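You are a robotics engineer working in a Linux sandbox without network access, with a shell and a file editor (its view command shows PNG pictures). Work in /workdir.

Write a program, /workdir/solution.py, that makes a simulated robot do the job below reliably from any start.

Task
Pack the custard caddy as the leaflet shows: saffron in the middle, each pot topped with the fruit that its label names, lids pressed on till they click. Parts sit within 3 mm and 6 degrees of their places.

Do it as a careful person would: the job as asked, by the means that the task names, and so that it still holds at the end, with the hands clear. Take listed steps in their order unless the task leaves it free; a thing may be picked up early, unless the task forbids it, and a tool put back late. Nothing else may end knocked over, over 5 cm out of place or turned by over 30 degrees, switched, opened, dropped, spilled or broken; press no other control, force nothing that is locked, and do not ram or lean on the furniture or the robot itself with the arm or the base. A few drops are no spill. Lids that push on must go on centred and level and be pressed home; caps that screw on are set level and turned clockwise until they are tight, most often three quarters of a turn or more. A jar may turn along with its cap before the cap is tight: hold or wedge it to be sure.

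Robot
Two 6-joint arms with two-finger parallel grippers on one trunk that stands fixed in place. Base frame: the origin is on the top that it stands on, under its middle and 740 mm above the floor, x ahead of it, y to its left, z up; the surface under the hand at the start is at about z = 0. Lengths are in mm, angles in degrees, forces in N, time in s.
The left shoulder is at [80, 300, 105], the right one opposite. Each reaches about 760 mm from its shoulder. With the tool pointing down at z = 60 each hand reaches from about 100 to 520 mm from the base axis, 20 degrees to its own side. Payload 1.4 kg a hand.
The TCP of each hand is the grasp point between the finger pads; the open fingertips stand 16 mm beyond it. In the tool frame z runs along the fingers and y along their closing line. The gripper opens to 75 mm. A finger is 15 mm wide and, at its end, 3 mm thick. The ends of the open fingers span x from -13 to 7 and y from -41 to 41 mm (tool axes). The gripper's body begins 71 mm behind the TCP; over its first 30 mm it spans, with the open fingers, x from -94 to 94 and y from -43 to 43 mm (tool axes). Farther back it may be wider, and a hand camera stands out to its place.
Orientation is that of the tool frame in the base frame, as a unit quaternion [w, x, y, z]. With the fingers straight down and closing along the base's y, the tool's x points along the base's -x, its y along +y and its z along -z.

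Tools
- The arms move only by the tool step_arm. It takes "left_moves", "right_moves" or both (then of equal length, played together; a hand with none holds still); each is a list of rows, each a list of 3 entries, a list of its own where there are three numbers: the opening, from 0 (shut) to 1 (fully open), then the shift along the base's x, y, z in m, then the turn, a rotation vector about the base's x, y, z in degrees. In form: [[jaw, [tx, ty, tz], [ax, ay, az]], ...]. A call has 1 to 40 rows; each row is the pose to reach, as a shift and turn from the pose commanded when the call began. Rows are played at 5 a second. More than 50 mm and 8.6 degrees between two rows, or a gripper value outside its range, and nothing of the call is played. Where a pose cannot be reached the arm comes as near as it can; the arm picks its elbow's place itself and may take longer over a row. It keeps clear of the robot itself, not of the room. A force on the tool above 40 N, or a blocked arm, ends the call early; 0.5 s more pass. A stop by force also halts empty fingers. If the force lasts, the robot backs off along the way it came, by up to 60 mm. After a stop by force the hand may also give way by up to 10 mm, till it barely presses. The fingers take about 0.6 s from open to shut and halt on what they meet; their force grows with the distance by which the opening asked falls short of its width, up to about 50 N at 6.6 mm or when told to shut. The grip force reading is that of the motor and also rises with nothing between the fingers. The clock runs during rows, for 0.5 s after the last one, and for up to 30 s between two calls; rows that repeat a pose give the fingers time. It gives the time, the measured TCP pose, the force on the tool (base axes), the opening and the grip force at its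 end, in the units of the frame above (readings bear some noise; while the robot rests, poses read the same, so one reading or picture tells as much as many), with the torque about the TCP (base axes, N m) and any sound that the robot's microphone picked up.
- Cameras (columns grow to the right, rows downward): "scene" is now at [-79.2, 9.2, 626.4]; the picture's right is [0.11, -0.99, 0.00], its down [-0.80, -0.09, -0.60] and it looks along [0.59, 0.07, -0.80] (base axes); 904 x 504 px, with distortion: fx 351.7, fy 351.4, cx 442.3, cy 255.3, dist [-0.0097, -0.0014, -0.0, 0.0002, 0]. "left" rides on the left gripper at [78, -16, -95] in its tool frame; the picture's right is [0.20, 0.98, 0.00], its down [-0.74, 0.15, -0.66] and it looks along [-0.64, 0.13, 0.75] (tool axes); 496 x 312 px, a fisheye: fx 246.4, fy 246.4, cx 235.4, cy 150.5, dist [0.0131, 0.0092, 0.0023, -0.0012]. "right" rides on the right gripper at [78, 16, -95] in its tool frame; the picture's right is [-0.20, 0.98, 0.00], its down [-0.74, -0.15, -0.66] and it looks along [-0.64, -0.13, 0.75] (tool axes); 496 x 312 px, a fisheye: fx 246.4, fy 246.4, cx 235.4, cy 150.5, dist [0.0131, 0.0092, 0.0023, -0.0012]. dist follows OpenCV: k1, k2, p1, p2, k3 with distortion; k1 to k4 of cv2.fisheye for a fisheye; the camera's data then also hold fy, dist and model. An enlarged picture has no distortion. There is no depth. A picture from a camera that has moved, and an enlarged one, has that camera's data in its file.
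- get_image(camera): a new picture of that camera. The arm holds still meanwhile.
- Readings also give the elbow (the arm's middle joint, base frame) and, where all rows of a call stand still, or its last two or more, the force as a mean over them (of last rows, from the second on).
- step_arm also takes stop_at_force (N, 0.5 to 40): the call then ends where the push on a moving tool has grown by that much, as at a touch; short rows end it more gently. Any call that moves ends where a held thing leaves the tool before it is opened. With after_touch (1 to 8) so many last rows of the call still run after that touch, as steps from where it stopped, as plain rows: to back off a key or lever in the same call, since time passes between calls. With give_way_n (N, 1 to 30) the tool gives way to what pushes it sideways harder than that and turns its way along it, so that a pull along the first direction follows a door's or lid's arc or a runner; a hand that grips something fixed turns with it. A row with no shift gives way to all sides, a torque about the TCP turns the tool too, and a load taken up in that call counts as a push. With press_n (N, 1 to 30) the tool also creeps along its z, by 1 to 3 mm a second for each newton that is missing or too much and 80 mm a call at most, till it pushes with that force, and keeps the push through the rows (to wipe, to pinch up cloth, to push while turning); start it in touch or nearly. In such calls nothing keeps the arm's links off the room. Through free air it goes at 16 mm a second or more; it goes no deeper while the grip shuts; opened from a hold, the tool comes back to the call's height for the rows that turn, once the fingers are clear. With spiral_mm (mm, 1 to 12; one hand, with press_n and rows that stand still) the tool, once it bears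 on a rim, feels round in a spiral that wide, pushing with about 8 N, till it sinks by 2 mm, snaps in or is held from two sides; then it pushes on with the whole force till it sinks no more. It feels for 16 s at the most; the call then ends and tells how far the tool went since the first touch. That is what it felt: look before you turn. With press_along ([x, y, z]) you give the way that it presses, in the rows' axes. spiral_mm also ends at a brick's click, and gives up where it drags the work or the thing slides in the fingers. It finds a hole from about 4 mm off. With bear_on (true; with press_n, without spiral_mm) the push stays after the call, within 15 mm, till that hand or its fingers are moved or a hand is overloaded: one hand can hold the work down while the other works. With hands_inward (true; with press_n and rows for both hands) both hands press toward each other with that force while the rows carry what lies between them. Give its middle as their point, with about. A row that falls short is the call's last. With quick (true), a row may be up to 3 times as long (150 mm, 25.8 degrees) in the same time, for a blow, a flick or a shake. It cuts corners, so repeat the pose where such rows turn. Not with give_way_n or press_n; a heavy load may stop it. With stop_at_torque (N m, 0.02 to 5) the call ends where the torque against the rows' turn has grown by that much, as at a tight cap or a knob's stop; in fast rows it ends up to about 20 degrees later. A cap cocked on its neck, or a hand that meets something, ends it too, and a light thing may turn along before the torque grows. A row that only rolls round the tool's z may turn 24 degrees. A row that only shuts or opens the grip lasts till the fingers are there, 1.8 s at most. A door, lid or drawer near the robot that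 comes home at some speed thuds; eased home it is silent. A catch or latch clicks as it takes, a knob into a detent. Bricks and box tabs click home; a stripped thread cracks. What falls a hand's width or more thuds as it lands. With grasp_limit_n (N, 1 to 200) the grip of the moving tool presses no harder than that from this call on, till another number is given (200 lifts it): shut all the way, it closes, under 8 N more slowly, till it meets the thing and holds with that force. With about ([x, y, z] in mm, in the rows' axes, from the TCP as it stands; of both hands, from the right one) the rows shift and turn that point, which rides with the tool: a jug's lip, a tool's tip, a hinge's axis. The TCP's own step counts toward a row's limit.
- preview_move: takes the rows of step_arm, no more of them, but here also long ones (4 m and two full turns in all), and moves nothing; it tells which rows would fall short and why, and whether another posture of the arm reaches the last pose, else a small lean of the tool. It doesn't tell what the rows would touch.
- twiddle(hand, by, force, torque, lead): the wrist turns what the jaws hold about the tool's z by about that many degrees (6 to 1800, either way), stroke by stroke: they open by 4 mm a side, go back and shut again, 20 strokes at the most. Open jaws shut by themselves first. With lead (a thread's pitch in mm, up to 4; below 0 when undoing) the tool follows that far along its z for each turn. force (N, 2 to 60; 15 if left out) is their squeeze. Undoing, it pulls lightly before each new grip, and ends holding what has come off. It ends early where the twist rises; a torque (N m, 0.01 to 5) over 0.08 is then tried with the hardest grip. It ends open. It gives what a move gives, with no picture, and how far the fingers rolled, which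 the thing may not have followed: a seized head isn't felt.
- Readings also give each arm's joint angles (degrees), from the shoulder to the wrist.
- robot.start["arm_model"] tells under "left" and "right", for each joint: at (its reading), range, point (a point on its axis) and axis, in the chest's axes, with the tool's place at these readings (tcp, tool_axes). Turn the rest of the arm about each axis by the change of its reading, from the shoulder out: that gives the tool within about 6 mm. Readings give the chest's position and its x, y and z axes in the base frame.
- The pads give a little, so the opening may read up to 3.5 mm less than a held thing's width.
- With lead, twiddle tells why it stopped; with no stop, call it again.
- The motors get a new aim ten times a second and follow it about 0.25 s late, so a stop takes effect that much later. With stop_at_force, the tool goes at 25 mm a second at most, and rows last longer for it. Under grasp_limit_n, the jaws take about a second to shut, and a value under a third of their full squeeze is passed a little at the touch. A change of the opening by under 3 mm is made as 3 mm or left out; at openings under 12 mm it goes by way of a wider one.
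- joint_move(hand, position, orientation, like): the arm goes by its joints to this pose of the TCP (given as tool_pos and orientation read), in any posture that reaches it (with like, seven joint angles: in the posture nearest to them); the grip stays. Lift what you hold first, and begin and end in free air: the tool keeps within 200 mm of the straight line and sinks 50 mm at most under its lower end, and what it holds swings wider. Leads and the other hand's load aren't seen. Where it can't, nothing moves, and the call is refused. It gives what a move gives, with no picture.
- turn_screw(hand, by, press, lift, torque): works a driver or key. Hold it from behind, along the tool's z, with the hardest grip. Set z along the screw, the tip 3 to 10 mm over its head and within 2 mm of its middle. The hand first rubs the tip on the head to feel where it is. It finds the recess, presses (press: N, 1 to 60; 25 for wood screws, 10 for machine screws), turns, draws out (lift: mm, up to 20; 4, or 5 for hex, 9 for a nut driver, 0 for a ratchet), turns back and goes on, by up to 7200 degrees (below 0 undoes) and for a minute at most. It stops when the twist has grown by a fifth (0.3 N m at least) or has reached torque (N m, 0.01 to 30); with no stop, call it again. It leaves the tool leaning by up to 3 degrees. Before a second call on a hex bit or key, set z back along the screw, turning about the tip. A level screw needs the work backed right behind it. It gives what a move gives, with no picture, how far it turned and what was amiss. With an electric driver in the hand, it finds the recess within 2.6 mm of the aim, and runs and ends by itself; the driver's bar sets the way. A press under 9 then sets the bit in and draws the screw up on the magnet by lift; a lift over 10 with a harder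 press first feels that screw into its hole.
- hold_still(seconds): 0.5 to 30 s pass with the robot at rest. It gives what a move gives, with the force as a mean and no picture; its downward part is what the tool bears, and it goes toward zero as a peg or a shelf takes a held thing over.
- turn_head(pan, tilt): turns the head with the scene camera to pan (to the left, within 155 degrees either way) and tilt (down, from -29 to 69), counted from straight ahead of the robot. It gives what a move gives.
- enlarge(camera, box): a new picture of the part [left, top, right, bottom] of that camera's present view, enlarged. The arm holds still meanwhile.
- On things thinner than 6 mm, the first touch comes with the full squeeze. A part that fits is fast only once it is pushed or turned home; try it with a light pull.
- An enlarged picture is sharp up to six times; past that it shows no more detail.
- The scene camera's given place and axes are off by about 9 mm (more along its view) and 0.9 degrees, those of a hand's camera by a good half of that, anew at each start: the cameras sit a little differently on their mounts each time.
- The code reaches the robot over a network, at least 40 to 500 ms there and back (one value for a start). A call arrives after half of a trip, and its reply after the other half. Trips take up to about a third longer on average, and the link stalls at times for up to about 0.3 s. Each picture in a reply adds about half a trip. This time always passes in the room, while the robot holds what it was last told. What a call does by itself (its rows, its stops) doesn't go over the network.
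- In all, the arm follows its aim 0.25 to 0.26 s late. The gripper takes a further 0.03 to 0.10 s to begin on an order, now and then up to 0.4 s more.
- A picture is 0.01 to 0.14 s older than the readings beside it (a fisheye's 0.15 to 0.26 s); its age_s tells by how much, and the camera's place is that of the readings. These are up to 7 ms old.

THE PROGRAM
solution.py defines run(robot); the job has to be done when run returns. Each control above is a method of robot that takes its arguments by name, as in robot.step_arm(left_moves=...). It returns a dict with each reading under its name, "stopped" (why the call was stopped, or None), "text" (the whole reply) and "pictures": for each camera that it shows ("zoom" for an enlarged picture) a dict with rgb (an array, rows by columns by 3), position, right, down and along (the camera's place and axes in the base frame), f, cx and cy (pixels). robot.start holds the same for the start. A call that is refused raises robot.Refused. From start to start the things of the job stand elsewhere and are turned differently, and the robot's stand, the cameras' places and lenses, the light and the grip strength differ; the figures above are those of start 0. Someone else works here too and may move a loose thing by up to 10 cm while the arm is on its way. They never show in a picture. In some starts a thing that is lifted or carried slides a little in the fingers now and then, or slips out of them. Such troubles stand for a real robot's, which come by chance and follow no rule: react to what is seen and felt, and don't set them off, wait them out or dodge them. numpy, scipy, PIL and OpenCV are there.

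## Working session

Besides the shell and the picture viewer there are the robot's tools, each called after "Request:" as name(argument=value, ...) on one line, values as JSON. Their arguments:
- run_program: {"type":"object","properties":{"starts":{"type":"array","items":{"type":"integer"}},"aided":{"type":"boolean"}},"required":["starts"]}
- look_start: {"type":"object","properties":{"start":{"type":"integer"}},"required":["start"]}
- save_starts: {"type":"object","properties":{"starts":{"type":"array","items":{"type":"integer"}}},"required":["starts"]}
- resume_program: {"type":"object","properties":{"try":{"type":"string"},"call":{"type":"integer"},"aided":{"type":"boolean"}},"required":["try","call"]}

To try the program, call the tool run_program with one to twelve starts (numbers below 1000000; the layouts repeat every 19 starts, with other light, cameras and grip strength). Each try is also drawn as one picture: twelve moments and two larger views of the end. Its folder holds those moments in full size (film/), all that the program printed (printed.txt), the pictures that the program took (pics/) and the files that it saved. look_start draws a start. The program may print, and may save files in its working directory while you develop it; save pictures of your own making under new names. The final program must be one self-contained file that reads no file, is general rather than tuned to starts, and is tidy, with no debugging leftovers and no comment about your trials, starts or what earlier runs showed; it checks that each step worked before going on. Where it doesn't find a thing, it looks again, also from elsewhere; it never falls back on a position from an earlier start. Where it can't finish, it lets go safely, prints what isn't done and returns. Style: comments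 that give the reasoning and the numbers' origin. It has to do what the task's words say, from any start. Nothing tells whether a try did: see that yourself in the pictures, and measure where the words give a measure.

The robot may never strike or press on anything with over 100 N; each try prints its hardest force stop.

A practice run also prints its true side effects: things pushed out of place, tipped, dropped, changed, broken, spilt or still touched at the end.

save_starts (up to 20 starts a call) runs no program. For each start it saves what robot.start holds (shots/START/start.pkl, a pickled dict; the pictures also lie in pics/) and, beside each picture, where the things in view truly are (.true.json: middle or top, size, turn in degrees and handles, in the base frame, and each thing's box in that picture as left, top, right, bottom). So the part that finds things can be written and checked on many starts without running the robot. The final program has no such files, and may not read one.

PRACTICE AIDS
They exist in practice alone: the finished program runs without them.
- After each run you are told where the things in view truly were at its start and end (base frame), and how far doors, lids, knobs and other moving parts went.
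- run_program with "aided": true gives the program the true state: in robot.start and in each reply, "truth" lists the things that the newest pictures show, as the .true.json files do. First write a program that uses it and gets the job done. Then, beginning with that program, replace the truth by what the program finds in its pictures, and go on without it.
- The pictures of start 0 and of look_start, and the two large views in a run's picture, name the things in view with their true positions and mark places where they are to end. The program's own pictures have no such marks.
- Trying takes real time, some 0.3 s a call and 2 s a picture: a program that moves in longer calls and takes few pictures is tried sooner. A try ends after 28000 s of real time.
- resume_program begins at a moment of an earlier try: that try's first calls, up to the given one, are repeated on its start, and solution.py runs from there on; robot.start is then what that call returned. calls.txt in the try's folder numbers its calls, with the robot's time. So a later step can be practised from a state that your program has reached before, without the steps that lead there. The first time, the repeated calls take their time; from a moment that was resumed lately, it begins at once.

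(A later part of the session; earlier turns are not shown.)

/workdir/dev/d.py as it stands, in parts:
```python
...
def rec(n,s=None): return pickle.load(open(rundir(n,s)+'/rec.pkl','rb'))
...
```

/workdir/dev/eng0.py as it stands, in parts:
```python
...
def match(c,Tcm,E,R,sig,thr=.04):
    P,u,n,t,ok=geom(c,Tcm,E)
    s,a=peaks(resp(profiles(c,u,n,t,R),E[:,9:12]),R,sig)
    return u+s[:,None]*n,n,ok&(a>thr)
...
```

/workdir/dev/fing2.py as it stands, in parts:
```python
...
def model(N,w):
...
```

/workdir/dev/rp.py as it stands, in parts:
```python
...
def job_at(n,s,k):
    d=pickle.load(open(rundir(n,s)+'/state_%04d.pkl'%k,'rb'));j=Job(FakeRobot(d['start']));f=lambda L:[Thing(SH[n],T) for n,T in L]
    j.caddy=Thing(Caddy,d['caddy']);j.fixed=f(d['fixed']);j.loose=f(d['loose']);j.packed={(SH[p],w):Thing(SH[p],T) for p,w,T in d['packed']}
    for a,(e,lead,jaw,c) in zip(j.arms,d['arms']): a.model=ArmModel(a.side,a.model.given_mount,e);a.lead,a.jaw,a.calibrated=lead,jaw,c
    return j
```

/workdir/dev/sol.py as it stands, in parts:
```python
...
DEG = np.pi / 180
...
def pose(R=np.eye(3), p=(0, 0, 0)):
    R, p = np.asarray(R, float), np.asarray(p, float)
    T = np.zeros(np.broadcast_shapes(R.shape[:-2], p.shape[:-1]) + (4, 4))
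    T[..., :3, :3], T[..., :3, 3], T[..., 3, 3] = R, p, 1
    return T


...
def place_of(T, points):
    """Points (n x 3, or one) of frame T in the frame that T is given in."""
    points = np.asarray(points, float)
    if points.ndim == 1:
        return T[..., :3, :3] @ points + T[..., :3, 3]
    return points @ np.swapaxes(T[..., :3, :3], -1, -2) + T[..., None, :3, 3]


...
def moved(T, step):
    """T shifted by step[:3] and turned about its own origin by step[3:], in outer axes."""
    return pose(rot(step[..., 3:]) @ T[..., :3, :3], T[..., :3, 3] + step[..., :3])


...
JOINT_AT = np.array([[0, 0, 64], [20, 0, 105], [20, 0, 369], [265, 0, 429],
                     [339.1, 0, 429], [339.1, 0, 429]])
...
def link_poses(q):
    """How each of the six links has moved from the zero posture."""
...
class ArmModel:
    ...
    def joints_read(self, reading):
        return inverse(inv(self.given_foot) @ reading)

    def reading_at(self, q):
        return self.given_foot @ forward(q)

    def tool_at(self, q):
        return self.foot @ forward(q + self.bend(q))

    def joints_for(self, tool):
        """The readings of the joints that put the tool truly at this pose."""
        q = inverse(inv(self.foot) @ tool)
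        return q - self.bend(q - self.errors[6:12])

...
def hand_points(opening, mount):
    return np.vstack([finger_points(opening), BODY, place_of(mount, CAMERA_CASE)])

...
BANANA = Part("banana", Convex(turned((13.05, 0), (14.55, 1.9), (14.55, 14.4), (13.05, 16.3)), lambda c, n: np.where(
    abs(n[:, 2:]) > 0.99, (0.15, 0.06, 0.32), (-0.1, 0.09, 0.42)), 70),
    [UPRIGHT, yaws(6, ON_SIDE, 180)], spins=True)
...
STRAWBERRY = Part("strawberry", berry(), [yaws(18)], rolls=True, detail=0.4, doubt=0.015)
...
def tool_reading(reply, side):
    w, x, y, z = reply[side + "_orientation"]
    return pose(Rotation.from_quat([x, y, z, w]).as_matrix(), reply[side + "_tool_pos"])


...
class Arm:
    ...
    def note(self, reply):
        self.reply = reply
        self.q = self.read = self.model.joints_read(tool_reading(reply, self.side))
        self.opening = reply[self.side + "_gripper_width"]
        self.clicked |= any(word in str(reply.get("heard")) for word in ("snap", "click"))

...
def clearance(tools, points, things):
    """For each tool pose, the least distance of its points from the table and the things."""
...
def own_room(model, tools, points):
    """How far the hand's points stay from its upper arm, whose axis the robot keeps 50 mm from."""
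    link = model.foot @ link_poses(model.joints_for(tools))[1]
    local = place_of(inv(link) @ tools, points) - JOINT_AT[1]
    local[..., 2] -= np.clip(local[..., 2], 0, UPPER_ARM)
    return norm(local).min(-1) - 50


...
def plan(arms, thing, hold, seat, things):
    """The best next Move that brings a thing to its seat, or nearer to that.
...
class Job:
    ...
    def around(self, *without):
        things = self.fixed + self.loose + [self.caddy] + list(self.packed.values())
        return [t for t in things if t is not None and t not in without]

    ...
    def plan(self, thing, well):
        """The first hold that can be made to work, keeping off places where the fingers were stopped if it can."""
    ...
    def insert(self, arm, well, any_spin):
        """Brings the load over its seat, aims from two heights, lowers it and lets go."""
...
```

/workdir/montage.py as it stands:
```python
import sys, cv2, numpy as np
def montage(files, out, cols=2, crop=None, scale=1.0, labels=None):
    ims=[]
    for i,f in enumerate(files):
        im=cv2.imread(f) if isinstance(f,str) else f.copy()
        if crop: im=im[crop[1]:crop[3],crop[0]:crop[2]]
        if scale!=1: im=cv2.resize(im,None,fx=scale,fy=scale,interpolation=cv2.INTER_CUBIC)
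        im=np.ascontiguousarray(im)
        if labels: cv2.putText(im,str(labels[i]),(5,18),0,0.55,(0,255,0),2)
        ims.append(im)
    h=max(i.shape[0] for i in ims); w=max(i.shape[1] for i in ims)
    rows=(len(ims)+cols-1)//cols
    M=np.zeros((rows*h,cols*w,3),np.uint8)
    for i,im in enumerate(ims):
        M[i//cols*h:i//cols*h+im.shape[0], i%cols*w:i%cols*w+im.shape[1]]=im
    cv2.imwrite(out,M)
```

```bash
cd /workdir/dev && cat d.py | head -40; cat > ../tmp/q1.py <<'EOF'
import sys; sys.path.insert(0,'/workdir/dev')
from rp import *
np.set_printoptions(precision=1,suppress=True,linewidth=200)
j=job_at(30,4,252);r=rec(30,4)
for k in range(270,279):
    name,kw,q=r['log'][k-1]
    if name=='step_arm': print(k,len(kw.get('right_moves',[])),q['right_tool_pos'],q['right_joint angles'],q['stopped'], [l for l in q['text'].splitlines() if 'reach' in l])
arm=j.arms[1]
arm.note(r['log'][270][2])
ban=[t for t in j.loose if t.shape is BANANA][0]
arm.note(r['log'][250][2]); j.arms[0].note(r['log'][250][2])
m=j.plan(ban,'banana');print(m.cost,m.arm.side,m.goal.pose,m.grip)
tool=m.goal.pose@m.grip
print(arm.model.joints_for(tool)/DEG)
for t in j.fixed: print(t.shape.name,t.pose[:3,3])
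EOF
python3 ../tmp/q1.py
```

```text
import os;os.environ['OMP_NUM_THREADS']=os.environ['OPENBLAS_NUM_THREADS']='1'
import sys,pickle,glob,time,json
sys.path[:0]=['/workdir/dev','/workdir']
from sol import *
from montage import montage
np.set_printoptions(suppress=True,linewidth=170,precision=3)
def rundir(n,s=None): return sorted(glob.glob(f'/workdir/runs/{n:03d}_start{"*" if s is None else s}'))[0]
def rec(n,s=None): return pickle.load(open(rundir(n,s)+'/rec.pkl','rb'))
import functools
@functools.lru_cache(None)
def picmap(d):
    log=pickle.load(open(d+'/rec.pkl','rb'))['log'];ns=[p['n'] for l in log for p in l[2]['pictures'].values()]
    fs=[f for f in sorted(glob.glob(d+'/pics/*.png'),key=lambda f:int(f.split('/')[-1].split('_')[0])) if '/000_' not in f]
    if len(fs)!=len(ns): print('picmap',len(fs),len(ns));fs=fs[-len(ns):]
    return dict(zip(ns,fs))
def rgb(d,n): return cv2.imread(picmap(d)[n])[...,::-1].copy()
def mkview(d,n,camera,f,centre,hidden=None):
    v=View({'rgb':rgb(d,n),'f':f,'cx':centre[0],'cy':centre[1]},camera)
    if hidden is not None: v.hidden=hidden.copy()
    return v
def draw(v,shape=None,T=None,scale=1,col=(0,255,0),im=None,gain=1):
    if im is None:
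        im=cv2.resize(np.clip(v.rgb[...,::-1]*float(gain),0,255).astype(np.uint8),None,fx=scale,fy=scale,interpolation=cv2.INTER_AREA if scale<1 else cv2.INTER_CUBIC)
    if shape is not None:
        rows=shape.edges(place_of(inv(T),v.eye));P=v.project(place_of(T,rows[:,:3]));ok=v.shows(P)
        for p,o in zip((P+.5)*scale-.5,ok):
            if abs(p).max()<5000: cv2.circle(im,(int(p[0]*8),int(p[1]*8)),8,col if o else (255,0,0),-1,cv2.LINE_AA,3)
    return im
270 4 [460.0, 75.8, 29.9] [39.6, 51.9, 0.0, 53.2, 51.4, 67.4, -46.5] None []
271 8 [461.7, 74.5, 72.8] [39.4, 52.4, 0.0, 42.7, 61.0, 67.4, -46.6] None []
273 21 [214.3, -11.4, 108.6] [78.9, 11.1, 0.0, 101.7, 64.7, 110.3, -68.2] None []
274 14 [176.2, -112.2, 46.6] [98.6, -3.9, 0.0, 145.7, 46.3, 131.8, -78.5] None []
275 6 [176.5, -113.5, 42.9] [98.6, -3.0, 0.0, 146.1, 45.6, 131.8, -78.5] None ["right hand out of reach, approached as far as the arm can: row 2 (row 2: the arm would meet the robot's body; short by 8.0 mm and 0.0 degrees)"]
276 16 [178.3, -113.4, 135.8] [98.0, -14.5, 0.0, 131.7, 70.5, 131.9, -79.1] None []
277 7 [176.3, -112.7, 47.9] [98.7, -4.1, 0.0, 145.7, 46.6, 132.0, -78.7] None []
278 6 [176.3, -114.5, 43.9] [98.8, -3.4, 0.0, 146.3, 45.9, 132.0, -78.6] None ["right hand out of reach, approached as far as the arm can: row 2 (row 2: the arm would meet the robot's body; short by 7.0 mm and 0.0 degrees)"]Traceback (most recent call last):
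  File "/workdir/dev/../tmp/q1.py", line 11, in <module>
    arm.note(r['log'][250][2]); j.arms[0].note(r['log'][250][2])
    ~~~~~~~~^^^^^^^^^^^^^^^^^^
  File "/workdir/dev/sol.py", line 943, in note
    self.q = self.read = self.model.joints_read(tool_reading(reply, self.side))
                                                ~~~~~~~~~~~~^^^^^^^^^^^^^^^^^^
  File "/workdir/dev/sol.py", line 884, in tool_reading
    w, x, y, z = reply[side + "_orientation"]
                 ~~~~~^^^^^^^^^^^^^^^^^^^^^^^
KeyError: 'right_orientation'
```

```bash
cd /workdir/dev && cat > ../tmp/q1.py <<'EOF'
import sys; sys.path.insert(0,'/workdir/dev')
from rp import *
np.set_printoptions(precision=1,suppress=True,linewidth=200)
j=job_at(30,4,252);r=rec(30,4)
def last(k):
    while r['log'][k-1][0]!='step_arm': k-=1
    return r['log'][k-1][2]
arm=j.arms[1]
ban=[t for t in j.loose if t.shape is BANANA][0]
for a in j.arms: a.note(last(252))
m=j.plan(ban,'banana');print(m.cost,m.arm.side,m.goal.pose,m.grip)
tool=m.goal.pose@m.grip
print(arm.model.joints_for(tool)/DEG)
for t in j.fixed: print(t.shape.name,t.pose[:3,3])
for k in (271,273,274,275):
    arm.note(last(k));pts=hand_points(24,arm.model.mount)
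    print(k,arm.tool[:3,3],arm.tool[:3,2],[(t.shape.name,clearance(arm.tool,pts,[t]).round(1)) for t in j.fixed],own_room(arm.model,arm.tool,pts))
    W=place_of(arm.tool,pts);print(W.min(0),W.max(0)); print([ (arm.model.foot@L@np.r_[JOINT_AT[i],1])[:3] for i,L in enumerate(link_poses(arm.q))])
    print(place_of(arm.tool@arm.model.mount,np.zeros(3)))
EOF
python3 ../tmp/q1.py; cat c1.py | head -50
```

```text
37.80233964983879 right [[   1.    0.    0.  180.]
 [   0.    1.    0. -105.]
 [   0.    0.    1.    0.]
 [   0.    0.    0.    1.]] [[-0.  -1.  -0.   0. ]
 [-0.5  0.  -0.9 10.4]
 [ 0.9  0.  -0.5 15.1]
 [ 0.   0.   0.   1. ]]
[ 70.7  55.9  -5.8  96.6 -16.  -11.5]
post [0. 0. 0.]
plate [ 60. 300.   0.]
plate [  60. -300.    0.]
leaflet [520.1 -42.2   0. ]
board [347. 240.   0.]
board [ 365.3 -294.2    0. ]
271 [446.6  89.6  67.6] [ 0.   0.5 -0.9] [('post', np.float64(40.0)), ('plate', np.float64(40.0)), ('plate', np.float64(40.0)), ('leaflet', np.float64(40.0)), ('board', np.float64(40.0)), ('board', np.float64(40.0))] 146.74676025781105
[399.7 -67.6  50.2] [491.1 133.7 342.7]
[array([  62.1, -287.5,   61.3]), array([  76.9, -274.6,  102.5]), array([ 235.6, -140.3,  265.2]), array([426.6,  19.5, 305.3]), array([450.5,  38.5, 237.8]), array([450.5,  38.5, 237.8])]
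[430.6 -34.2 108.7]
273 [206.5  -5.  104. ] [ 0.3 -0.1 -0.9] [('post', np.float64(-12.7)), ('plate', np.float64(40.0)), ('plate', np.float64(40.0)), ('leaflet', np.float64(40.0)), ('board', np.float64(40.0)), ('board', np.float64(40.0))] 147.62757472775166
[ 27.3 -89.2  84.2] [255.9  94.  361.4]
[array([  62.1, -287.5,   61.3]), array([  65.2, -267.7,  102.3]), array([  71.4, -217.3,  361.4]), array([117.8,  27.6, 322.1]), array([119.3,  30.5, 248.1]), array([119.3,  30.5, 248.1])]
[230.3 -58.4 221.7]
274 [ 174.9 -105.9   43.4] [ 0.7 -0.  -0.7] [('post', np.float64(7.3)), ('plate', np.float64(26.1)), ('plate', np.float64(24.2)), ('leaflet', np.float64(26.1)), ('board', np.float64(26.1)), ('board', np.float64(26.1))] 69.17302061103445
[ -70.4 -150.8   26.1] [190.5 -56.6 239.7]
[array([  62.1, -287.5,   61.3]), array([  58.4, -267.6,  102.2]), array([  58. , -284.3,  365.7]), array([ 28.7, -88.5, 209.4]), array([ 31.2, -99.1, 136.1]), array([ 31.2, -99.1, 136.1])]
[ 169.8 -117.8  174.1]
275 [ 175.2 -107.2   39.7] [ 0.7 -0.  -0.7] [('post', np.float64(7.6)), ('plate', np.float64(22.4)), ('plate', np.float64(22.4)), ('leaflet', np.float64(22.4)), ('board', np.float64(22.4)), ('board', np.float64(22.4))] 68.22933123783855
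[ -70.3 -152.3   22.4] [190.9 -56.7 236. ]
[array([  62.1, -287.5,   61.3]), array([  58.4, -267.6,  102.2]), array([  57.4, -280.9,  365.9]), array([ 28.8, -88.5, 205.3]), array([ 31.4, -99.7, 132.1]), array([ 31.4, -99.7, 132.1])]
[ 169.9 -117.9  170.6]
from rp import *
import glob,os
np.set_printoptions(precision=1,suppress=True,linewidth=200)
for f in sorted(glob.glob('../runs/03*/rec.pkl')):
    try: r=pickle.load(open(f,'rb'))
    except Exception: continue
    seen=[]
    for k,(name,kw,q) in enumerate(r['log'],1):
        for key in q:
            if 'out of reach' in key:
                side=key.split()[0];T=tool_reading(q,side)
                if any(norm(T[:3,3]-p)<10 for p in seen): continue
                seen.append(T[:3,3])
                mount=inv(tool_reading(r['start'],side))@camera_pose(r['start']['pictures'][side]);m=ArmModel(side,mount,0*ArmModel.USUAL);pts=hand_points(q[side+'_gripper_width'],mount)
                link=m.foot@link_poses(m.joints_for(T))[1];local=place_of(inv(link)@T,pts)-JOINT_AT[1];loc=local.copy();local[:,2]-=np.clip(local[:,2],0,UPPER_ARM);i=np.argmin(norm(local))
                print(f[8:20],k,q[key][-62:-25],'room %.0f'%own_room(m,T,pts),'pt',pts[i],'in link',loc[i],'plate %.0f'%clearance(T,pts,ROBOT_PARTS[1:]),'q',m.joints_read(T)/DEG)
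```

```bash
cd /workdir && ls runs/030_start4 | grep -v dbg | head -20; ls runs/030_start4/film
```

```text
calls.txt
film
film.png
pics
printed.txt
rec.pkl
solution.py
state_0060.pkl
state_0091.pkl
state_0113.pkl
state_0140.pkl
state_0163.pkl
state_0193.pkl
state_0229.pkl
state_0241.pkl
state_0252.pkl
state_0275.pkl
state_0278.pkl
state_0281.pkl
state_0284.pkl
00_0s.png
01_27s.png
02_57s.png
03_81s.png
04_106s.png
05_137s.png
06_183s.png
07_232s.png
08_290s.png
09_362s.png
10_448s.png
11_535s.png
```

View /workdir/runs/030_start4/film/11_535s.png

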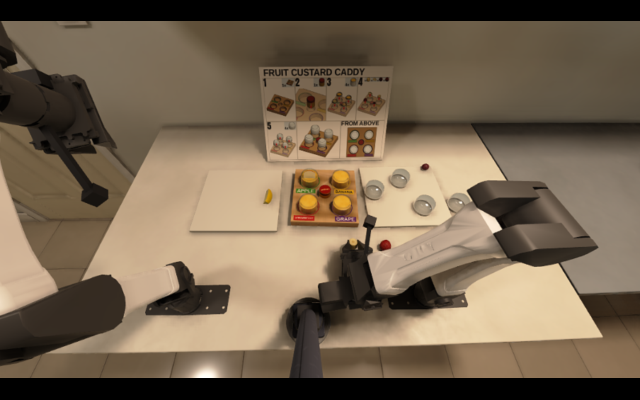

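```bash
cd /workdir && grep -h " way " runs/029_*/trace.txt runs/030_*/trace.txt | awk '{print $3}' | sort -n | tr '\n' ' '; echo; grep -B2 -A1 " way -" runs/030_*/trace.txt | cut -c1-170 | head -60; grep -h TROUBLE runs/030_*/trace.txt | cut -d' ' -f3- | sort | uniq -c
```

```text
-47.9 -14.4 -8.0 -5.9 -5.9 -4.2 -1.3 -1.1 -1.0 something something something something something something something something something something something something 0.2 0.8 2.7 2.7 2.8 3.1 3.2 3.4 3.9 4.0 4.1 4.9 5.3 5.4 5.4 5.5 5.6 5.6 5.7 5.8 5.9 6.0 6.0 6.1 6.3 6.5 6.7 6.7 6.8 6.9 6.9 6.9 6.9 7.0 7.0 7.1 7.2 7.2 7.3 7.4 7.5 7.5 7.6 7.6 7.7 7.7 7.8 7.8 7.9 7.9 
runs/030_start1/trace.txt-189 gripped w 55.1 f 17.8
runs/030_start1/trace.txt-191 in hand pot sc 0.63 sh 0.76 d [-0.1  0.1 -0. ] [0.  0.1 0. ] tilt 1 (0.63 0.63)
runs/030_start1/trace.txt:191 way -8.0
runs/030_start1/trace.txt-195 in hand pot sc 0.69 sh 0.76 d [ 0.1  0.1 -0.1] [ 0.1 -0.2 -0. ] tilt 1 (0.69 0.69)
--
runs/030_start1/trace.txt-289 gripped w 29.6 f 4.4
runs/030_start1/trace.txt-291 in hand strawberry sc 0.73 sh 0.64 d [ 0.3 -0.1 -0. ] [-0. -0.  0.] tilt 0 (0.73 0.74)
runs/030_start1/trace.txt:291 way -14.4
runs/030_start1/trace.txt-294 in hand strawberry sc 0.79 sh 0.64 d [-0.1  0.3  0. ] [-0.   0.   1.2] tilt 0 (0.79 0.84)
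--
runs/030_start1/trace.txt-322 gripped w 22.2 f 2.4
runs/030_start1/trace.txt-324 in hand grape sc 0.92 sh 0.62 d [-0.3  0.1  0.1] [ 0.   0.  -1.6] tilt 1 (0.92 0.94)
runs/030_start1/trace.txt:324 way -1.0
runs/030_start1/trace.txt-328 in hand grape sc 0.95 sh 0.62 d [ 0.1 -0.2 -0.1] [0.  0.  0.1] tilt 1 (0.95 0.95)
--
runs/030_start15/trace.txt-157 placed pot sc 0.71 sh 1.00 d [ 0.  -0.9  0.7] [-0.1 -0.3 -0. ] tilt 0 (0.71 0.70) TRUE tilt 0 z [11.0, 64.0] local [ 51.2 -50.8  38. ] yaw 
runs/030_start15/trace.txt-157 plan pot strawberry cost 6.4 left final (True, True, 0) lean 22 at [503. 276.  33.]
runs/030_start15/trace.txt:157 way -1.1
runs/030_start15/trace.txt-160 inspect pot sc 0.65 sh 1.00 d [ 3.1  2.1 -0.4] [ 1.2 -1.5 -0.3] tilt 15
--
runs/030_start17/trace.txt-136 placed pot sc 0.77 sh 1.00 d [-0.8  0.6  0. ] [-0.1 -0.1 -0. ] tilt 0 (0.77 0.76) TRUE tilt 0 z [11.0, 64.0] local [ 50.  -51.5  38. ] yaw 
runs/030_start17/trace.txt-136 plan pot apple cost 3.4 left final (True, True, 0) lean 8 at [474. 272.  27.]
runs/030_start17/trace.txt:136 way -5.9
runs/030_start17/trace.txt-138 inspect pot sc 0.60 sh 1.00 d [0.6 1.8 0.5] [ 0.6 -0.3 -0. ] tilt 0
--
runs/030_start17/trace.txt-144 gripped w 55.4 f 19.2
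runs/030_start17/trace.txt-146 in hand pot sc 0.61 sh 0.78 d [-0.1  0.  -0. ] [ 0.1 -0.  -0. ] tilt 1 (0.61 0.61)
runs/030_start17/trace.txt:146 way -5.9
runs/030_start17/trace.txt-149 in hand pot sc 0.69 sh 0.77 d [-0.   0.1 -0.1] [ 0.1  0.  -0. ] tilt 1 (0.69 0.69)
--
runs/030_start4/trace.txt-270 gripped w 23.9 f 5.0
runs/030_start4/trace.txt-272 in hand banana sc 0.87 sh 0.63 d [-0.3  0.3  0.5] [-1.2  0.   0.5] tilt 89 (0.87 0.90)
runs/030_start4/trace.txt:272 way -47.9
runs/030_start4/trace.txt-275 TROUBLE the right arm was stopped: something is in its way
      1 something is in the fingers' way at the banana
      1 something is in the fingers' way at the strawberry
      2 the left arm was stopped: something is in its way
      2 the pot isn't where it was
      3 the pot slipped out of the fingers
      8 the right arm was stopped: something is in its way
      2 the tin isn't where it was
```

```bash
cd /workdir/dev && cat > ../tmp/q2.py <<'EOF'
import sys; sys.path.insert(0,'/workdir/dev')
from rp import *
import re,os
np.set_printoptions(precision=0,suppress=True,linewidth=200)
for n in (29,30):
  for d in sorted(glob.glob('/workdir/runs/%03d_start*'%n)):
    s=int(d.split('start')[1]);r=None
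    for l in open(d+'/trace.txt'):
        m=re.match(r'(\d+) way (-?[\d.]+)',l)
        if m and float(m.group(2))<3.5 and not (s==4 and int(m.group(1))>272):
            k=int(m.group(1));r=r or rec(n,s)
            ks=max(int(f[-8:-4]) for f in glob.glob(d+'/state_*.pkl') if int(f[-8:-4])<=k)
            j=job_at(n,s,ks)
            kk=k
            while r['log'][kk-1][0]!='step_arm': kk-=1
            name,kw,q=r['log'][k];side='left' if 'left_moves' in kw else 'right';arm=j.arms[side=='right']
            arm.note(r['log'][kk-1][2]);T0=arm.model.reading_at(arm.q);q0=arm.q;tools=[]
            e=k
            while True:
                name,kw,q=r['log'][e]
                steps=np.array([np.r_[np.array(x[1])*1000,np.array(x[2])*DEG] for x in kw[side+'_moves']])
                tools+=list(arm.model.tool_at(arm.model.joints_read(moved(T0,steps))))
                if len(steps)<21: break
                T0=tool_reading(q,side);e+=1
            tools=np.array(tools);pts=hand_points(q[side+'_gripper_width'],arm.model.mount)
            c=[(t.shape.name,clearance(tools,pts,[t])) for t in j.around()]+[('own',own_room(arm.model,tools,pts)+12)]
            c=sorted(c,key=lambda x:x[1].min())[:2]
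            print(n,s,k,m.group(2),side,[(a,round(b.min()),int(b.argmin()),len(b),round(b[0]),round(b[-1])) for a,b in c],q0/DEG,arm.model.joints_for(tools[-1])/DEG)
EOF
python3 ../tmp/q2.py
```

```text
29 7 160 -4.2 left [('leaflet', -4, 9, 15, 40, 22), ('pot', 26, 0, 15, 26, 40)] [-54.  23.  -7.  66.  -2.   2.] [  7.  37. -35.  82.  -2.   8.]
29 7 171 -1.3 left [('leaflet', -1, 5, 26, 31, 40), ('pot', 3, 0, 26, 3, 40)] [  7.  37. -24.  70.  -2.   8.] [-45.  -5.  29.  48.   9. -26.]
30 1 191 -8.0 left [('pot', 11, 0, 47, 11, 40), ('plate', 15, 0, 47, 15, 40)] [-30. -23.  42.  70.  -1. -34.] [-65.  27. -10.  74.  -1. 102.]
30 1 291 -14.4 right [('plate', -5, 0, 33, -5, 40), ('pot', 6, 15, 33, 40, 40)] [ 46. -10.  39.  68.   2.  17.] [ 62.  10.   9.  70.  -7. -85.]
30 1 324 -1.0 right [('own', 0, 9, 47, 24, 131), ('plate', 5, 0, 47, 5, 40)] [ 14. -19.  46.  70.   3.  24.] [ 51.  -8.  30.  68.  -7. -96.]
30 14 227 0.8 right [('leaflet', 1, 12, 33, 30, 40), ('pot', 24, 31, 33, 40, 24)] [ -5.  40. -26.  72. -24.  82.] [ 53.  39. -35.  64. -16.  35.]
30 15 157 -1.1 left [('leaflet', -1, 23, 27, 40, 16), ('pot', 24, 9, 27, 40, 40)] [-64.  27. -13.  72.  -2.  97.] [ -1.  46. -47.  83.  -2.  -4.]
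30 15 168 0.2 left [('leaflet', -2, 3, 24, 26, 40), ('pot', 10, 0, 24, 10, 40)] [ -1.  45. -38.  74.  -1.  -4.] [-47.   2.  22.  42.   2. -11.]
30 17 136 -5.9 left [('leaflet', -6, 8, 14, 40, 9), ('pot', 9, 0, 14, 9, 40)] [-53.  28. -13.  73.  -1. -99.] [ -1.  36. -33.  83.   7. -63.]
30 17 146 -5.9 left [('leaflet', -6, 8, 27, 17, 40), ('pot', 5, 1, 27, 6, 40)] [  1.  35. -22.  71.   7. -61.] [-39.  29. -15.  66.   0.  -6.]
30 4 272 -47.9 right [('post', -48, 24, 35, 40, 6), ('plate', 24, 33, 35, 40, 24)] [ 39.  52. -47.  61.  23. -47.] [ 99.  -3.  55.  47. -42. -78.]
```

```bash
cd /workdir && grep -B3 -A3 " slip " runs/02[5-9]_*/trace.txt runs/030_*/trace.txt | cut -c6-230 | sed 's/trace.txt//' | grep -v "inspect\|before grip"; grep -h -B1 -A2 "isn't where" runs/030_*/trace.txt | cut -c1-200
```

```text
030_start14/-166 gripped w 55.4 f 18.3
030_start14/:167 slip pot at [549. 275.  66.]: stopped in row 8 (left hand): the held thing left the tool; the commanded pose is now the measured one
030_start14/-167 TROUBLE the pot slipped out of the fingers
030_start14/-178 survey cad[372,8,14] pot[545,277,27] gra[430,-372,21] ban[484,158,15] str[228,-158,15] app[541,-365,11] lem[391,212,20] lid[401,-453,21] lid[440,-279,31] lid[549,-270,21] lid[353,-280,31]
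030_start14/-178 plan pot strawberry cost 4.2 left final (True, True, 0) lean 15 at [545. 277.  27.]

030_start24/-92 gripped w 55.4 f 16.8
030_start24/-94 in hand pot sc 0.65 sh 0.79 d [ 0.   0.3 -0.2] [-0.2 -0.   0. ] tilt 1 (0.65 0.65)
030_start24/:95 slip pot at [403.  78.  98.]: stopped in row 9 (left hand): the held thing left the tool; the commanded pose is now the measured one
030_start24/-95 TROUBLE the pot slipped out of the fingers
030_start24/-106 survey cad[337,-55,14] pot[522,270,33] pot[375,347,36] pot[431,217,37] str[294,-245,25] ban[265,292,18] app[211,-257,11] gra[475,-201,11] lem[379,128,20] lid[464,-440,31] lid[251,-475,27] lid[421,-33
030_start24/-106 plan pot grape cost 5.0 left final (True, True, 0) lean 22 at [375. 347.  36.]

030_start28/-114 gripped w 55.4 f 19.2
030_start28/:115 slip pot at [424. 256.  78.]: stopped in row 7 (left hand): the held thing left the tool; the commanded pose is now the measured one
030_start28/-115 TROUBLE the pot slipped out of the fingers
030_start28/-126 survey cad[345,8,14] pot[421,260,37] pot[307,407,37] pot[226,315,27] str[293,-189,25] app[243,-254,17] ban[291,-136,16] gra[526,-271,11] lem[361,177,20] lid[472,-389,31] lid[373,-455,21] lid[429,-237
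030_start28/-126 plan pot grape cost 3.6 left final (True, True, 0) lean 15 at [307. 407.  37.]
62 inspect tin sc 0.00 sh 1.00 d [-1.   0.4 -0.1] [ 0. -0.  0.] tilt 1
62 TROUBLE the tin isn't where it was
73 survey cad[303,-107,14] pot[280,162,37] pot[359,163,37] pot[168,107,36] pot[151,207,27] str[130,-184,15] gra[144,-253,11] ban[224,28,12] app[220,-308,21] lem[307,75,20] tin[296,258,29] lid[274,-582
73 plan tin middle cost 3.4 left final (True, True, 0) lean 15 at [296. 258.  29.]
--
120 inspect pot sc 0.06 sh 1.00 d [8.6 1.3 0.9] [ 1.6 11.8  0.6] tilt 3
120 TROUBLE the pot isn't where it was
131 survey cad[337,107,14] pot[305,530,34] pot[419,399,37] pot[186,464,27] ban[213,328,8] str[211,-123,15] app[417,-264,21] gra[368,-78,21] lem[367,291,20] lid[511,-238,28] lid[343,-310,29] lid[423,-1
131 plan pot apple cost 3.0 left final (True, True, 0) lean 8 at [186. 464.  27.]
--
76 inspect tin sc 0.04 sh 1.00 d [ 5.2 -7.4 -0.3] [ 0.1  0.1 -0. ] tilt 0
76 TROUBLE the tin isn't where it was
87 survey cad[359,37,14] pot[424,305,37] pot[346,465,27] pot[342,300,37] pot[247,334,32] ban[472,374,18] gra[506,-126,11] str[231,-205,15] app[217,-134,11] lem[399,215,20] tin[184,120,19] lid[506,-416
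87 plan tin middle cost 3.0 left final (True, True, 0) lean 8 at [184. 120.  19.]
--
116 inspect pot sc 0.04 sh 1.00 d [-3.6  1.5 -1.7] [0. 0. 0.] tilt 1
116 TROUBLE the pot isn't where it was
127 survey cad[324,-112,14] pot[525,180,33] pot[430,316,27] pot[340,214,37] str[295,-287,25] ban[250,255,14] gra[224,-380,11] app[241,-322,16] lem[386,57,20] lid[357,-555,21] lid[424,-376,31] lid[359,
127 plan pot banana cost 4.9 left final (True, True, 0) lean 22 at [340. 214.  37.]
```

```bash
cd /workdir/dev && cat jl.py; python3 jl.py 30 24 172 188 left; python3 jl.py 30 8 152 166 left; grep -B6 "left arm was stopped" ../runs/030_start24/trace.txt ../runs/030_start8/trace.txt | cut -c8-170
```

```text
from rp import *
def series(run,s,side):
    r=rec(run,s);m=ArmModel(side,np.eye(4));cmd=tool_reading(r['start'],side);out=[]
    for k,(name,kw,q) in enumerate(r['log'],1):
        if name=='step_arm' and side+'_moves' in kw:
            row=kw[side+'_moves'][-1];cmd=moved(cmd,np.r_[np.array(row[1])*1000,np.array(row[2])*DEG])
            out.append((k,m.joints_read(cmd),m.joints_read(tool_reading(q,side)),len(kw[side+'_moves']),q,cmd))
    return out
if __name__=='__main__':
    a=sys.argv;np.set_printoptions(precision=2,suppress=True,linewidth=220);o=series(int(a[1]),int(a[2]),a[5])
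    for p,c in zip(o,o[1:]):
        if int(a[3])<=c[0]<=int(a[4]): print(c[0],'n',c[3],'dcmd',(c[1]-p[1])/DEG,'dq',(c[2]-p[2])/DEG,'lead',(c[1]-c[2])/DEG)
    print('q',c[2]/DEG)
172 n 8 dcmd [ 0.11  0.18 -9.49  9.37 -0.06  0.1 ] dq [ 0.06  0.33 -7.91  8.5  -0.04 -0.05] lead [-21.85   8.22 -10.46   1.51   8.21 -26.13]
174 n 18 dcmd [-34.89  16.76 -30.5    5.08  11.77 -12.92] dq [-41.09 -21.81  28.33 -27.87  12.33 -19.08] lead [-15.65  46.79 -69.28  34.46   7.65 -19.97]
177 n 11 dcmd [ -1.58 -11.42  31.52 -16.99   0.34  -0.75] dq [-1.78 -0.69 11.99 -6.37 -1.27 -0.95] lead [-15.45  36.06 -49.75  23.84   9.26 -19.77]
180 n 4 dcmd [ 0.46  0.32 -1.91  1.5   2.53  0.57] dq [ 0.71  0.11 -0.15  0.45  1.41  0.18] lead [-15.7   36.28 -51.51  24.88  10.38 -19.38]
181 n 3 dcmd [-0.17  0.21 -0.94  0.08  1.08  0.92] dq [-0.1   0.27 -0.38  0.42  0.88  1.06] lead [-15.77  36.22 -52.07  24.54  10.57 -19.52]
182 n 3 dcmd [-0.05 -0.49  0.32 -0.9  -0.   -0.08] dq [-0.06 -0.06  0.07 -0.09  0.09 -0.03] lead [-15.75  35.8  -51.83  23.73  10.48 -19.57]
183 n 3 dcmd [ 0.   -0.4   0.19 -0.76  0.07  0.02] dq [-0.05 -0.02  0.03 -0.03  0.17 -0.  ] lead [-15.7   35.43 -51.67  23.    10.38 -19.55]
184 n 3 dcmd [ 0.15 -0.49  0.38 -0.85 -0.07 -0.  ] dq [ 0.   -0.01 -0.03  0.04 -0.03  0.11] lead [-15.55  34.95 -51.26  22.11  10.34 -19.66]
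185 n 3 dcmd [ 0.11  1.52  0.04  2.88 -1.11 -0.9 ] dq [ 0.07  0.13 -0.12  0.24  0.18 -0.28] lead [-15.52  36.34 -51.09  24.74   9.05 -20.28]
186 n 12 dcmd [  0.04   7.18 -29.42  22.76  -0.13   0.24] dq [  0.3   -1.02 -10.11  18.69  -0.22   0.42] lead [-15.78  44.54 -70.4   28.82   9.14 -20.46]
187 n 14 dcmd [ 18.42 -36.77  75.63 -43.36   3.56  -5.41] dq [ 29.09 -11.34  25.01 -21.82  -2.39   4.08] lead [-26.45  19.11 -19.78   7.28  15.09 -29.94]
188 n 6 dcmd [-0.14  1.81  3.3  -5.82  0.08 -0.07] dq [-0.07  1.59  3.96 -6.87 -0.26 -0.14] lead [-26.53  19.33 -20.43   8.34  15.43 -29.87]
q [ 20.4  -25.03 -10.24  80.16  -0.1   -0.34]
152 n 4 dcmd [-0.07  0.4   0.26 -0.2   0.13 -0.12] dq [-0.   -0.23  0.43 -0.33  0.12 -0.11] lead [-0.09 -0.04 -0.03 -0.16 -0.15  0.05]
153 n 8 dcmd [ 0.19 -1.07 -8.49  9.05 -0.06  0.19] dq [ 0.02 -0.41 -7.8   8.67  0.14  0.02] lead [ 0.07 -0.7  -0.73  0.22 -0.35  0.22]
155 n 9 dcmd [-17.59   8.99 -12.44   2.66   7.42 -27.42] dq [-17.51   8.76 -13.06   3.16   6.95 -26.96] lead [-0.01 -0.47 -0.1  -0.28  0.11 -0.24]
158 n 4 dcmd [-0.03 -1.26  4.02 -3.74  0.45 -0.21] dq [-0.   -0.41  3.66 -3.17  0.25 -0.34] lead [-0.04 -1.33  0.26 -0.85  0.31 -0.1 ]
161 n 3 dcmd [ 0.21 -0.34 -0.57 -0.24 -0.49  0.31] dq [ 0.1  -1.2   0.8  -1.38  0.14  0.04] lead [ 0.07 -0.47 -1.11  0.28 -0.32  0.17]
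162 n 3 dcmd [-0.03  0.83 -0.97  1.19 -0.49  0.08] dq [-0.06  0.64 -1.76  1.72 -0.34  0.01] lead [ 0.11 -0.28 -0.32 -0.25 -0.47  0.24]
163 n 3 dcmd [ 0.05  0.16  0.85 -0.57 -0.15  0.08] dq [-0.04  0.03  1.11 -0.81 -0.12  0.06] lead [ 0.2  -0.14 -0.59 -0.02 -0.5   0.26]
164 n 3 dcmd [-0.15 -1.2   0.42 -0.78  0.66 -0.21] dq [-0.01 -0.23  0.26 -0.68  0.25 -0.09] lead [ 0.06 -1.11 -0.43 -0.12 -0.09  0.14]
165 n 11 dcmd [  0.1    3.65 -19.94  16.12  -0.03   0.09] dq [  0.08   3.27 -20.89  16.74  -0.07   0.11] lead [ 0.08 -0.74  0.53 -0.74 -0.05  0.13]
166 n 10 dcmd [ 17.61 -12.43  34.61 -20.56  -0.99   3.1 ] dq [ 17.65 -12.41  35.68 -21.19  -0.86   3.04] lead [ 0.04 -0.75 -0.55 -0.11 -0.17  0.18]
q [ 19.77 -25.25 -10.71  80.71   0.11  -0.27]
/030_start24/trace.txt-171 gripped w 55.2 f 16.5
/030_start24/trace.txt-173 in hand pot sc 0.55 sh 0.73 d [0.1 0.  0.1] [ 0.2 -0.4 -0.1] tilt 14 (0.55 0.55)
/030_start24/trace.txt-175 in hand pot sc 0.46 sh 0.74 d [ 0.3 -0.1  0.3] [ 2.   5.  -0.2] tilt 4 (0.46 0.56)
/030_start24/trace.txt-176 caddy caddy sc 0.76 sh 0.30 d [-1.6  0.9 -0.5] [ 0.3  0.1 -0.3] tilt 0
/030_start24/trace.txt-178 in hand pot sc 0.54 sh 0.72 d [ 0.6 -0.1  1.5] [ 1.4  4.5 -0.2] tilt 2 (0.54 0.53)
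/030_start24/trace.txt-179 caddy caddy sc 0.82 sh 0.34 d [2.8 0.9 0.3] [-0.1 -0.4  0.2] tilt 0
/030_start24/trace.txt:185 TROUBLE the left arm was stopped: something is in its way

/030_start8/trace.txt-152 gripped w 55.4 f 20.0
/030_start8/trace.txt-154 in hand pot sc 0.59 sh 0.76 d [ 0.   0.2 -0.2] [ 0.1 -0.2  0. ] tilt 0 (0.59 0.59)
/030_start8/trace.txt-156 in hand pot sc 0.61 sh 0.76 d [-0.2  0.2 -0.3] [0.1 0.3 0. ] tilt 1 (0.61 0.61)
/030_start8/trace.txt-157 caddy caddy sc 0.81 sh 0.36 d [ 0.3 -0.6  0.2] [ 0.  -0.1 -0.1] tilt 0
/030_start8/trace.txt-159 in hand pot sc 0.63 sh 0.76 d [-0.2  0.2 -0.2] [ 0. -0.  0.] tilt 1 (0.63 0.63)
/030_start8/trace.txt-160 caddy caddy sc 0.81 sh 0.31 d [0.3 0.3 0.3] [-0. -0.  0.] tilt 0
/030_start8/trace.txt:164 TROUBLE the left arm was stopped: something is in its way
```

```bash
cd /workdir/dev && cat ap3.py; python3 ap3.py 30 strawberry; python3 -c "
from d import *
print(STRAWBERRY.solid.middle,STRAWBERRY.solid.half)"
```

```text
# last seen vs true at the time vs true at the end: ap3.py RUN
from ap1 import *
import glob
n=int(sys.argv[1]);np.set_printoptions(precision=1,suppress=True,linewidth=200,sign=' ')
R={}
for d in sorted(glob.glob('/workdir/runs/%03d_start*'%n),key=lambda d:int(d.split('start')[1])):
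    s=int(d.split('start')[1]);r=rec(n,s);last={}
    for name,kw,q in r['log']:
        for x in q.get('truth') or []: last[x['name']]=x
    C=true_caddy(r);seen={}
    for t,k,nm,e in r['L']:
        if t=='caddy': caddy=e['pose']
        if t=='placed' and nm in WELLS:
            th=[x for x in r['log'][k-1][2].get('truth',[]) if x['name']==NM[nm]]
            loc=place_of(inv(caddy)@e['pose'],PARTS[nm].solid.middle);ray=unit(place_of(inv(caddy),e['camera'][:3,3])-loc)
            seen.setdefault(nm,[]).append((loc[:2]-WELLS[nm],place_of(inv(C),th[0]['centre'])[:2]-WELLS[nm] if th else np.full(2,np.nan),np.arcsin(ray[2])/DEG,np.arctan2(ray[1],ray[0])/DEG))
    for nm,v in seen.items():
        R.setdefault(nm,[]).append((s,len(v),*v[-1],place_of(inv(C),last[NM[nm]]['centre'])[:2]-WELLS[nm]))
for nm,L in R.items():
    D=np.array([x[2]-x[3] for x in L]);print(nm,'seen-true mean',np.nanmean(D,0),'sd',np.nanstd(D,0),'true mean',np.nanmean([x[3] for x in L],0),'moved later',np.nanmean([x[6]-x[3] for x in L],0),np.nanstd([x[6]-x[3] for x in L],0),'looks',[x[1] for x in L])
    if nm in sys.argv[2:]:
        for x in L: print('  ',x[0],'seen',x[2],'true',x[3],'end',x[6],'el %.0f az %.0f'%x[4:6])
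apple seen-true mean [ 0.  -0.2] sd [ 0.5  0.6] true mean [-0.1  0.3] moved later [-0.1 -0.1] [ 0.3  0.3] looks [2, 2, 2, 2, 2, 2, 2, 2, 4, 4, 2, 2]
banana seen-true mean [-0.1 -0.1] sd [ 0.5  0.6] true mean [-0.1  0.5] moved later [ 0.2  0.4] [ 0.4  0.5] looks [2, 2, 2, 3, 3, 2, 2, 2, 2, 2, 2]
strawberry seen-true mean [ 0.7 -0.1] sd [ 0.4  0.5] true mean [-0.7  0.3] moved later [-0.1 -0. ] [ 0.3  0.4] looks [2, 2, 2, 2, 2, 5, 2, 3, 2, 2, 2]
   1 seen [-1.  -0.3] true [-2.3  0.4] end [-2.3  0.4] el 70 az 39
   8 seen [-0.6 -0.4] true [-1.3 -1.1] end [-1.3 -1.1] el 84 az -85
   12 seen [-1.4  0.4] true [-1.5  0.8] end [-2.4  0.5] el 83 az 27
   13 seen [-0.7  1.6] true [-1.4  2.7] end [-1.4  2.7] el 70 az -22
   14 seen [ 0.2  0.4] true [-0.2  0.2] end [ 0.1  1.2] el 71 az -43
   15 seen [ 0.6  1.9] true [ 0.7  1.9] end [ 0.7  1.9] el 84 az 8
   16 seen [-0.1 -1.2] true [-1. -1.] end [-1. -2.] el 71 az 115
   17 seen [ 1.   1.3] true [ 0.1  1.4] end [ 0.1  1.4] el 82 az 175
   18 seen [ 0.2 -1.5] true [-0.8 -1.8] end [-0.8 -1.8] el 62 az -45
   24 seen [ 0.3  0.8] true [-0.   0.1] end [-0.   0.1] el 83 az 91
   28 seen [ 1.1 -0.6] true [ 0.1  0.1] end [ 0.1  0.1] el 63 az -42
grape seen-true mean [-0.  -0.3] sd [ 0.4  0.3] true mean [ 0.1  0.3] moved later [-0.1  0.3] [ 0.3  0.4] looks [2, 2, 2, 3, 2, 2, 2, 2, 2, 3, 6]
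[ 0.274  0.226 14.77 ] [15.626 15.575 14.77 ]
```

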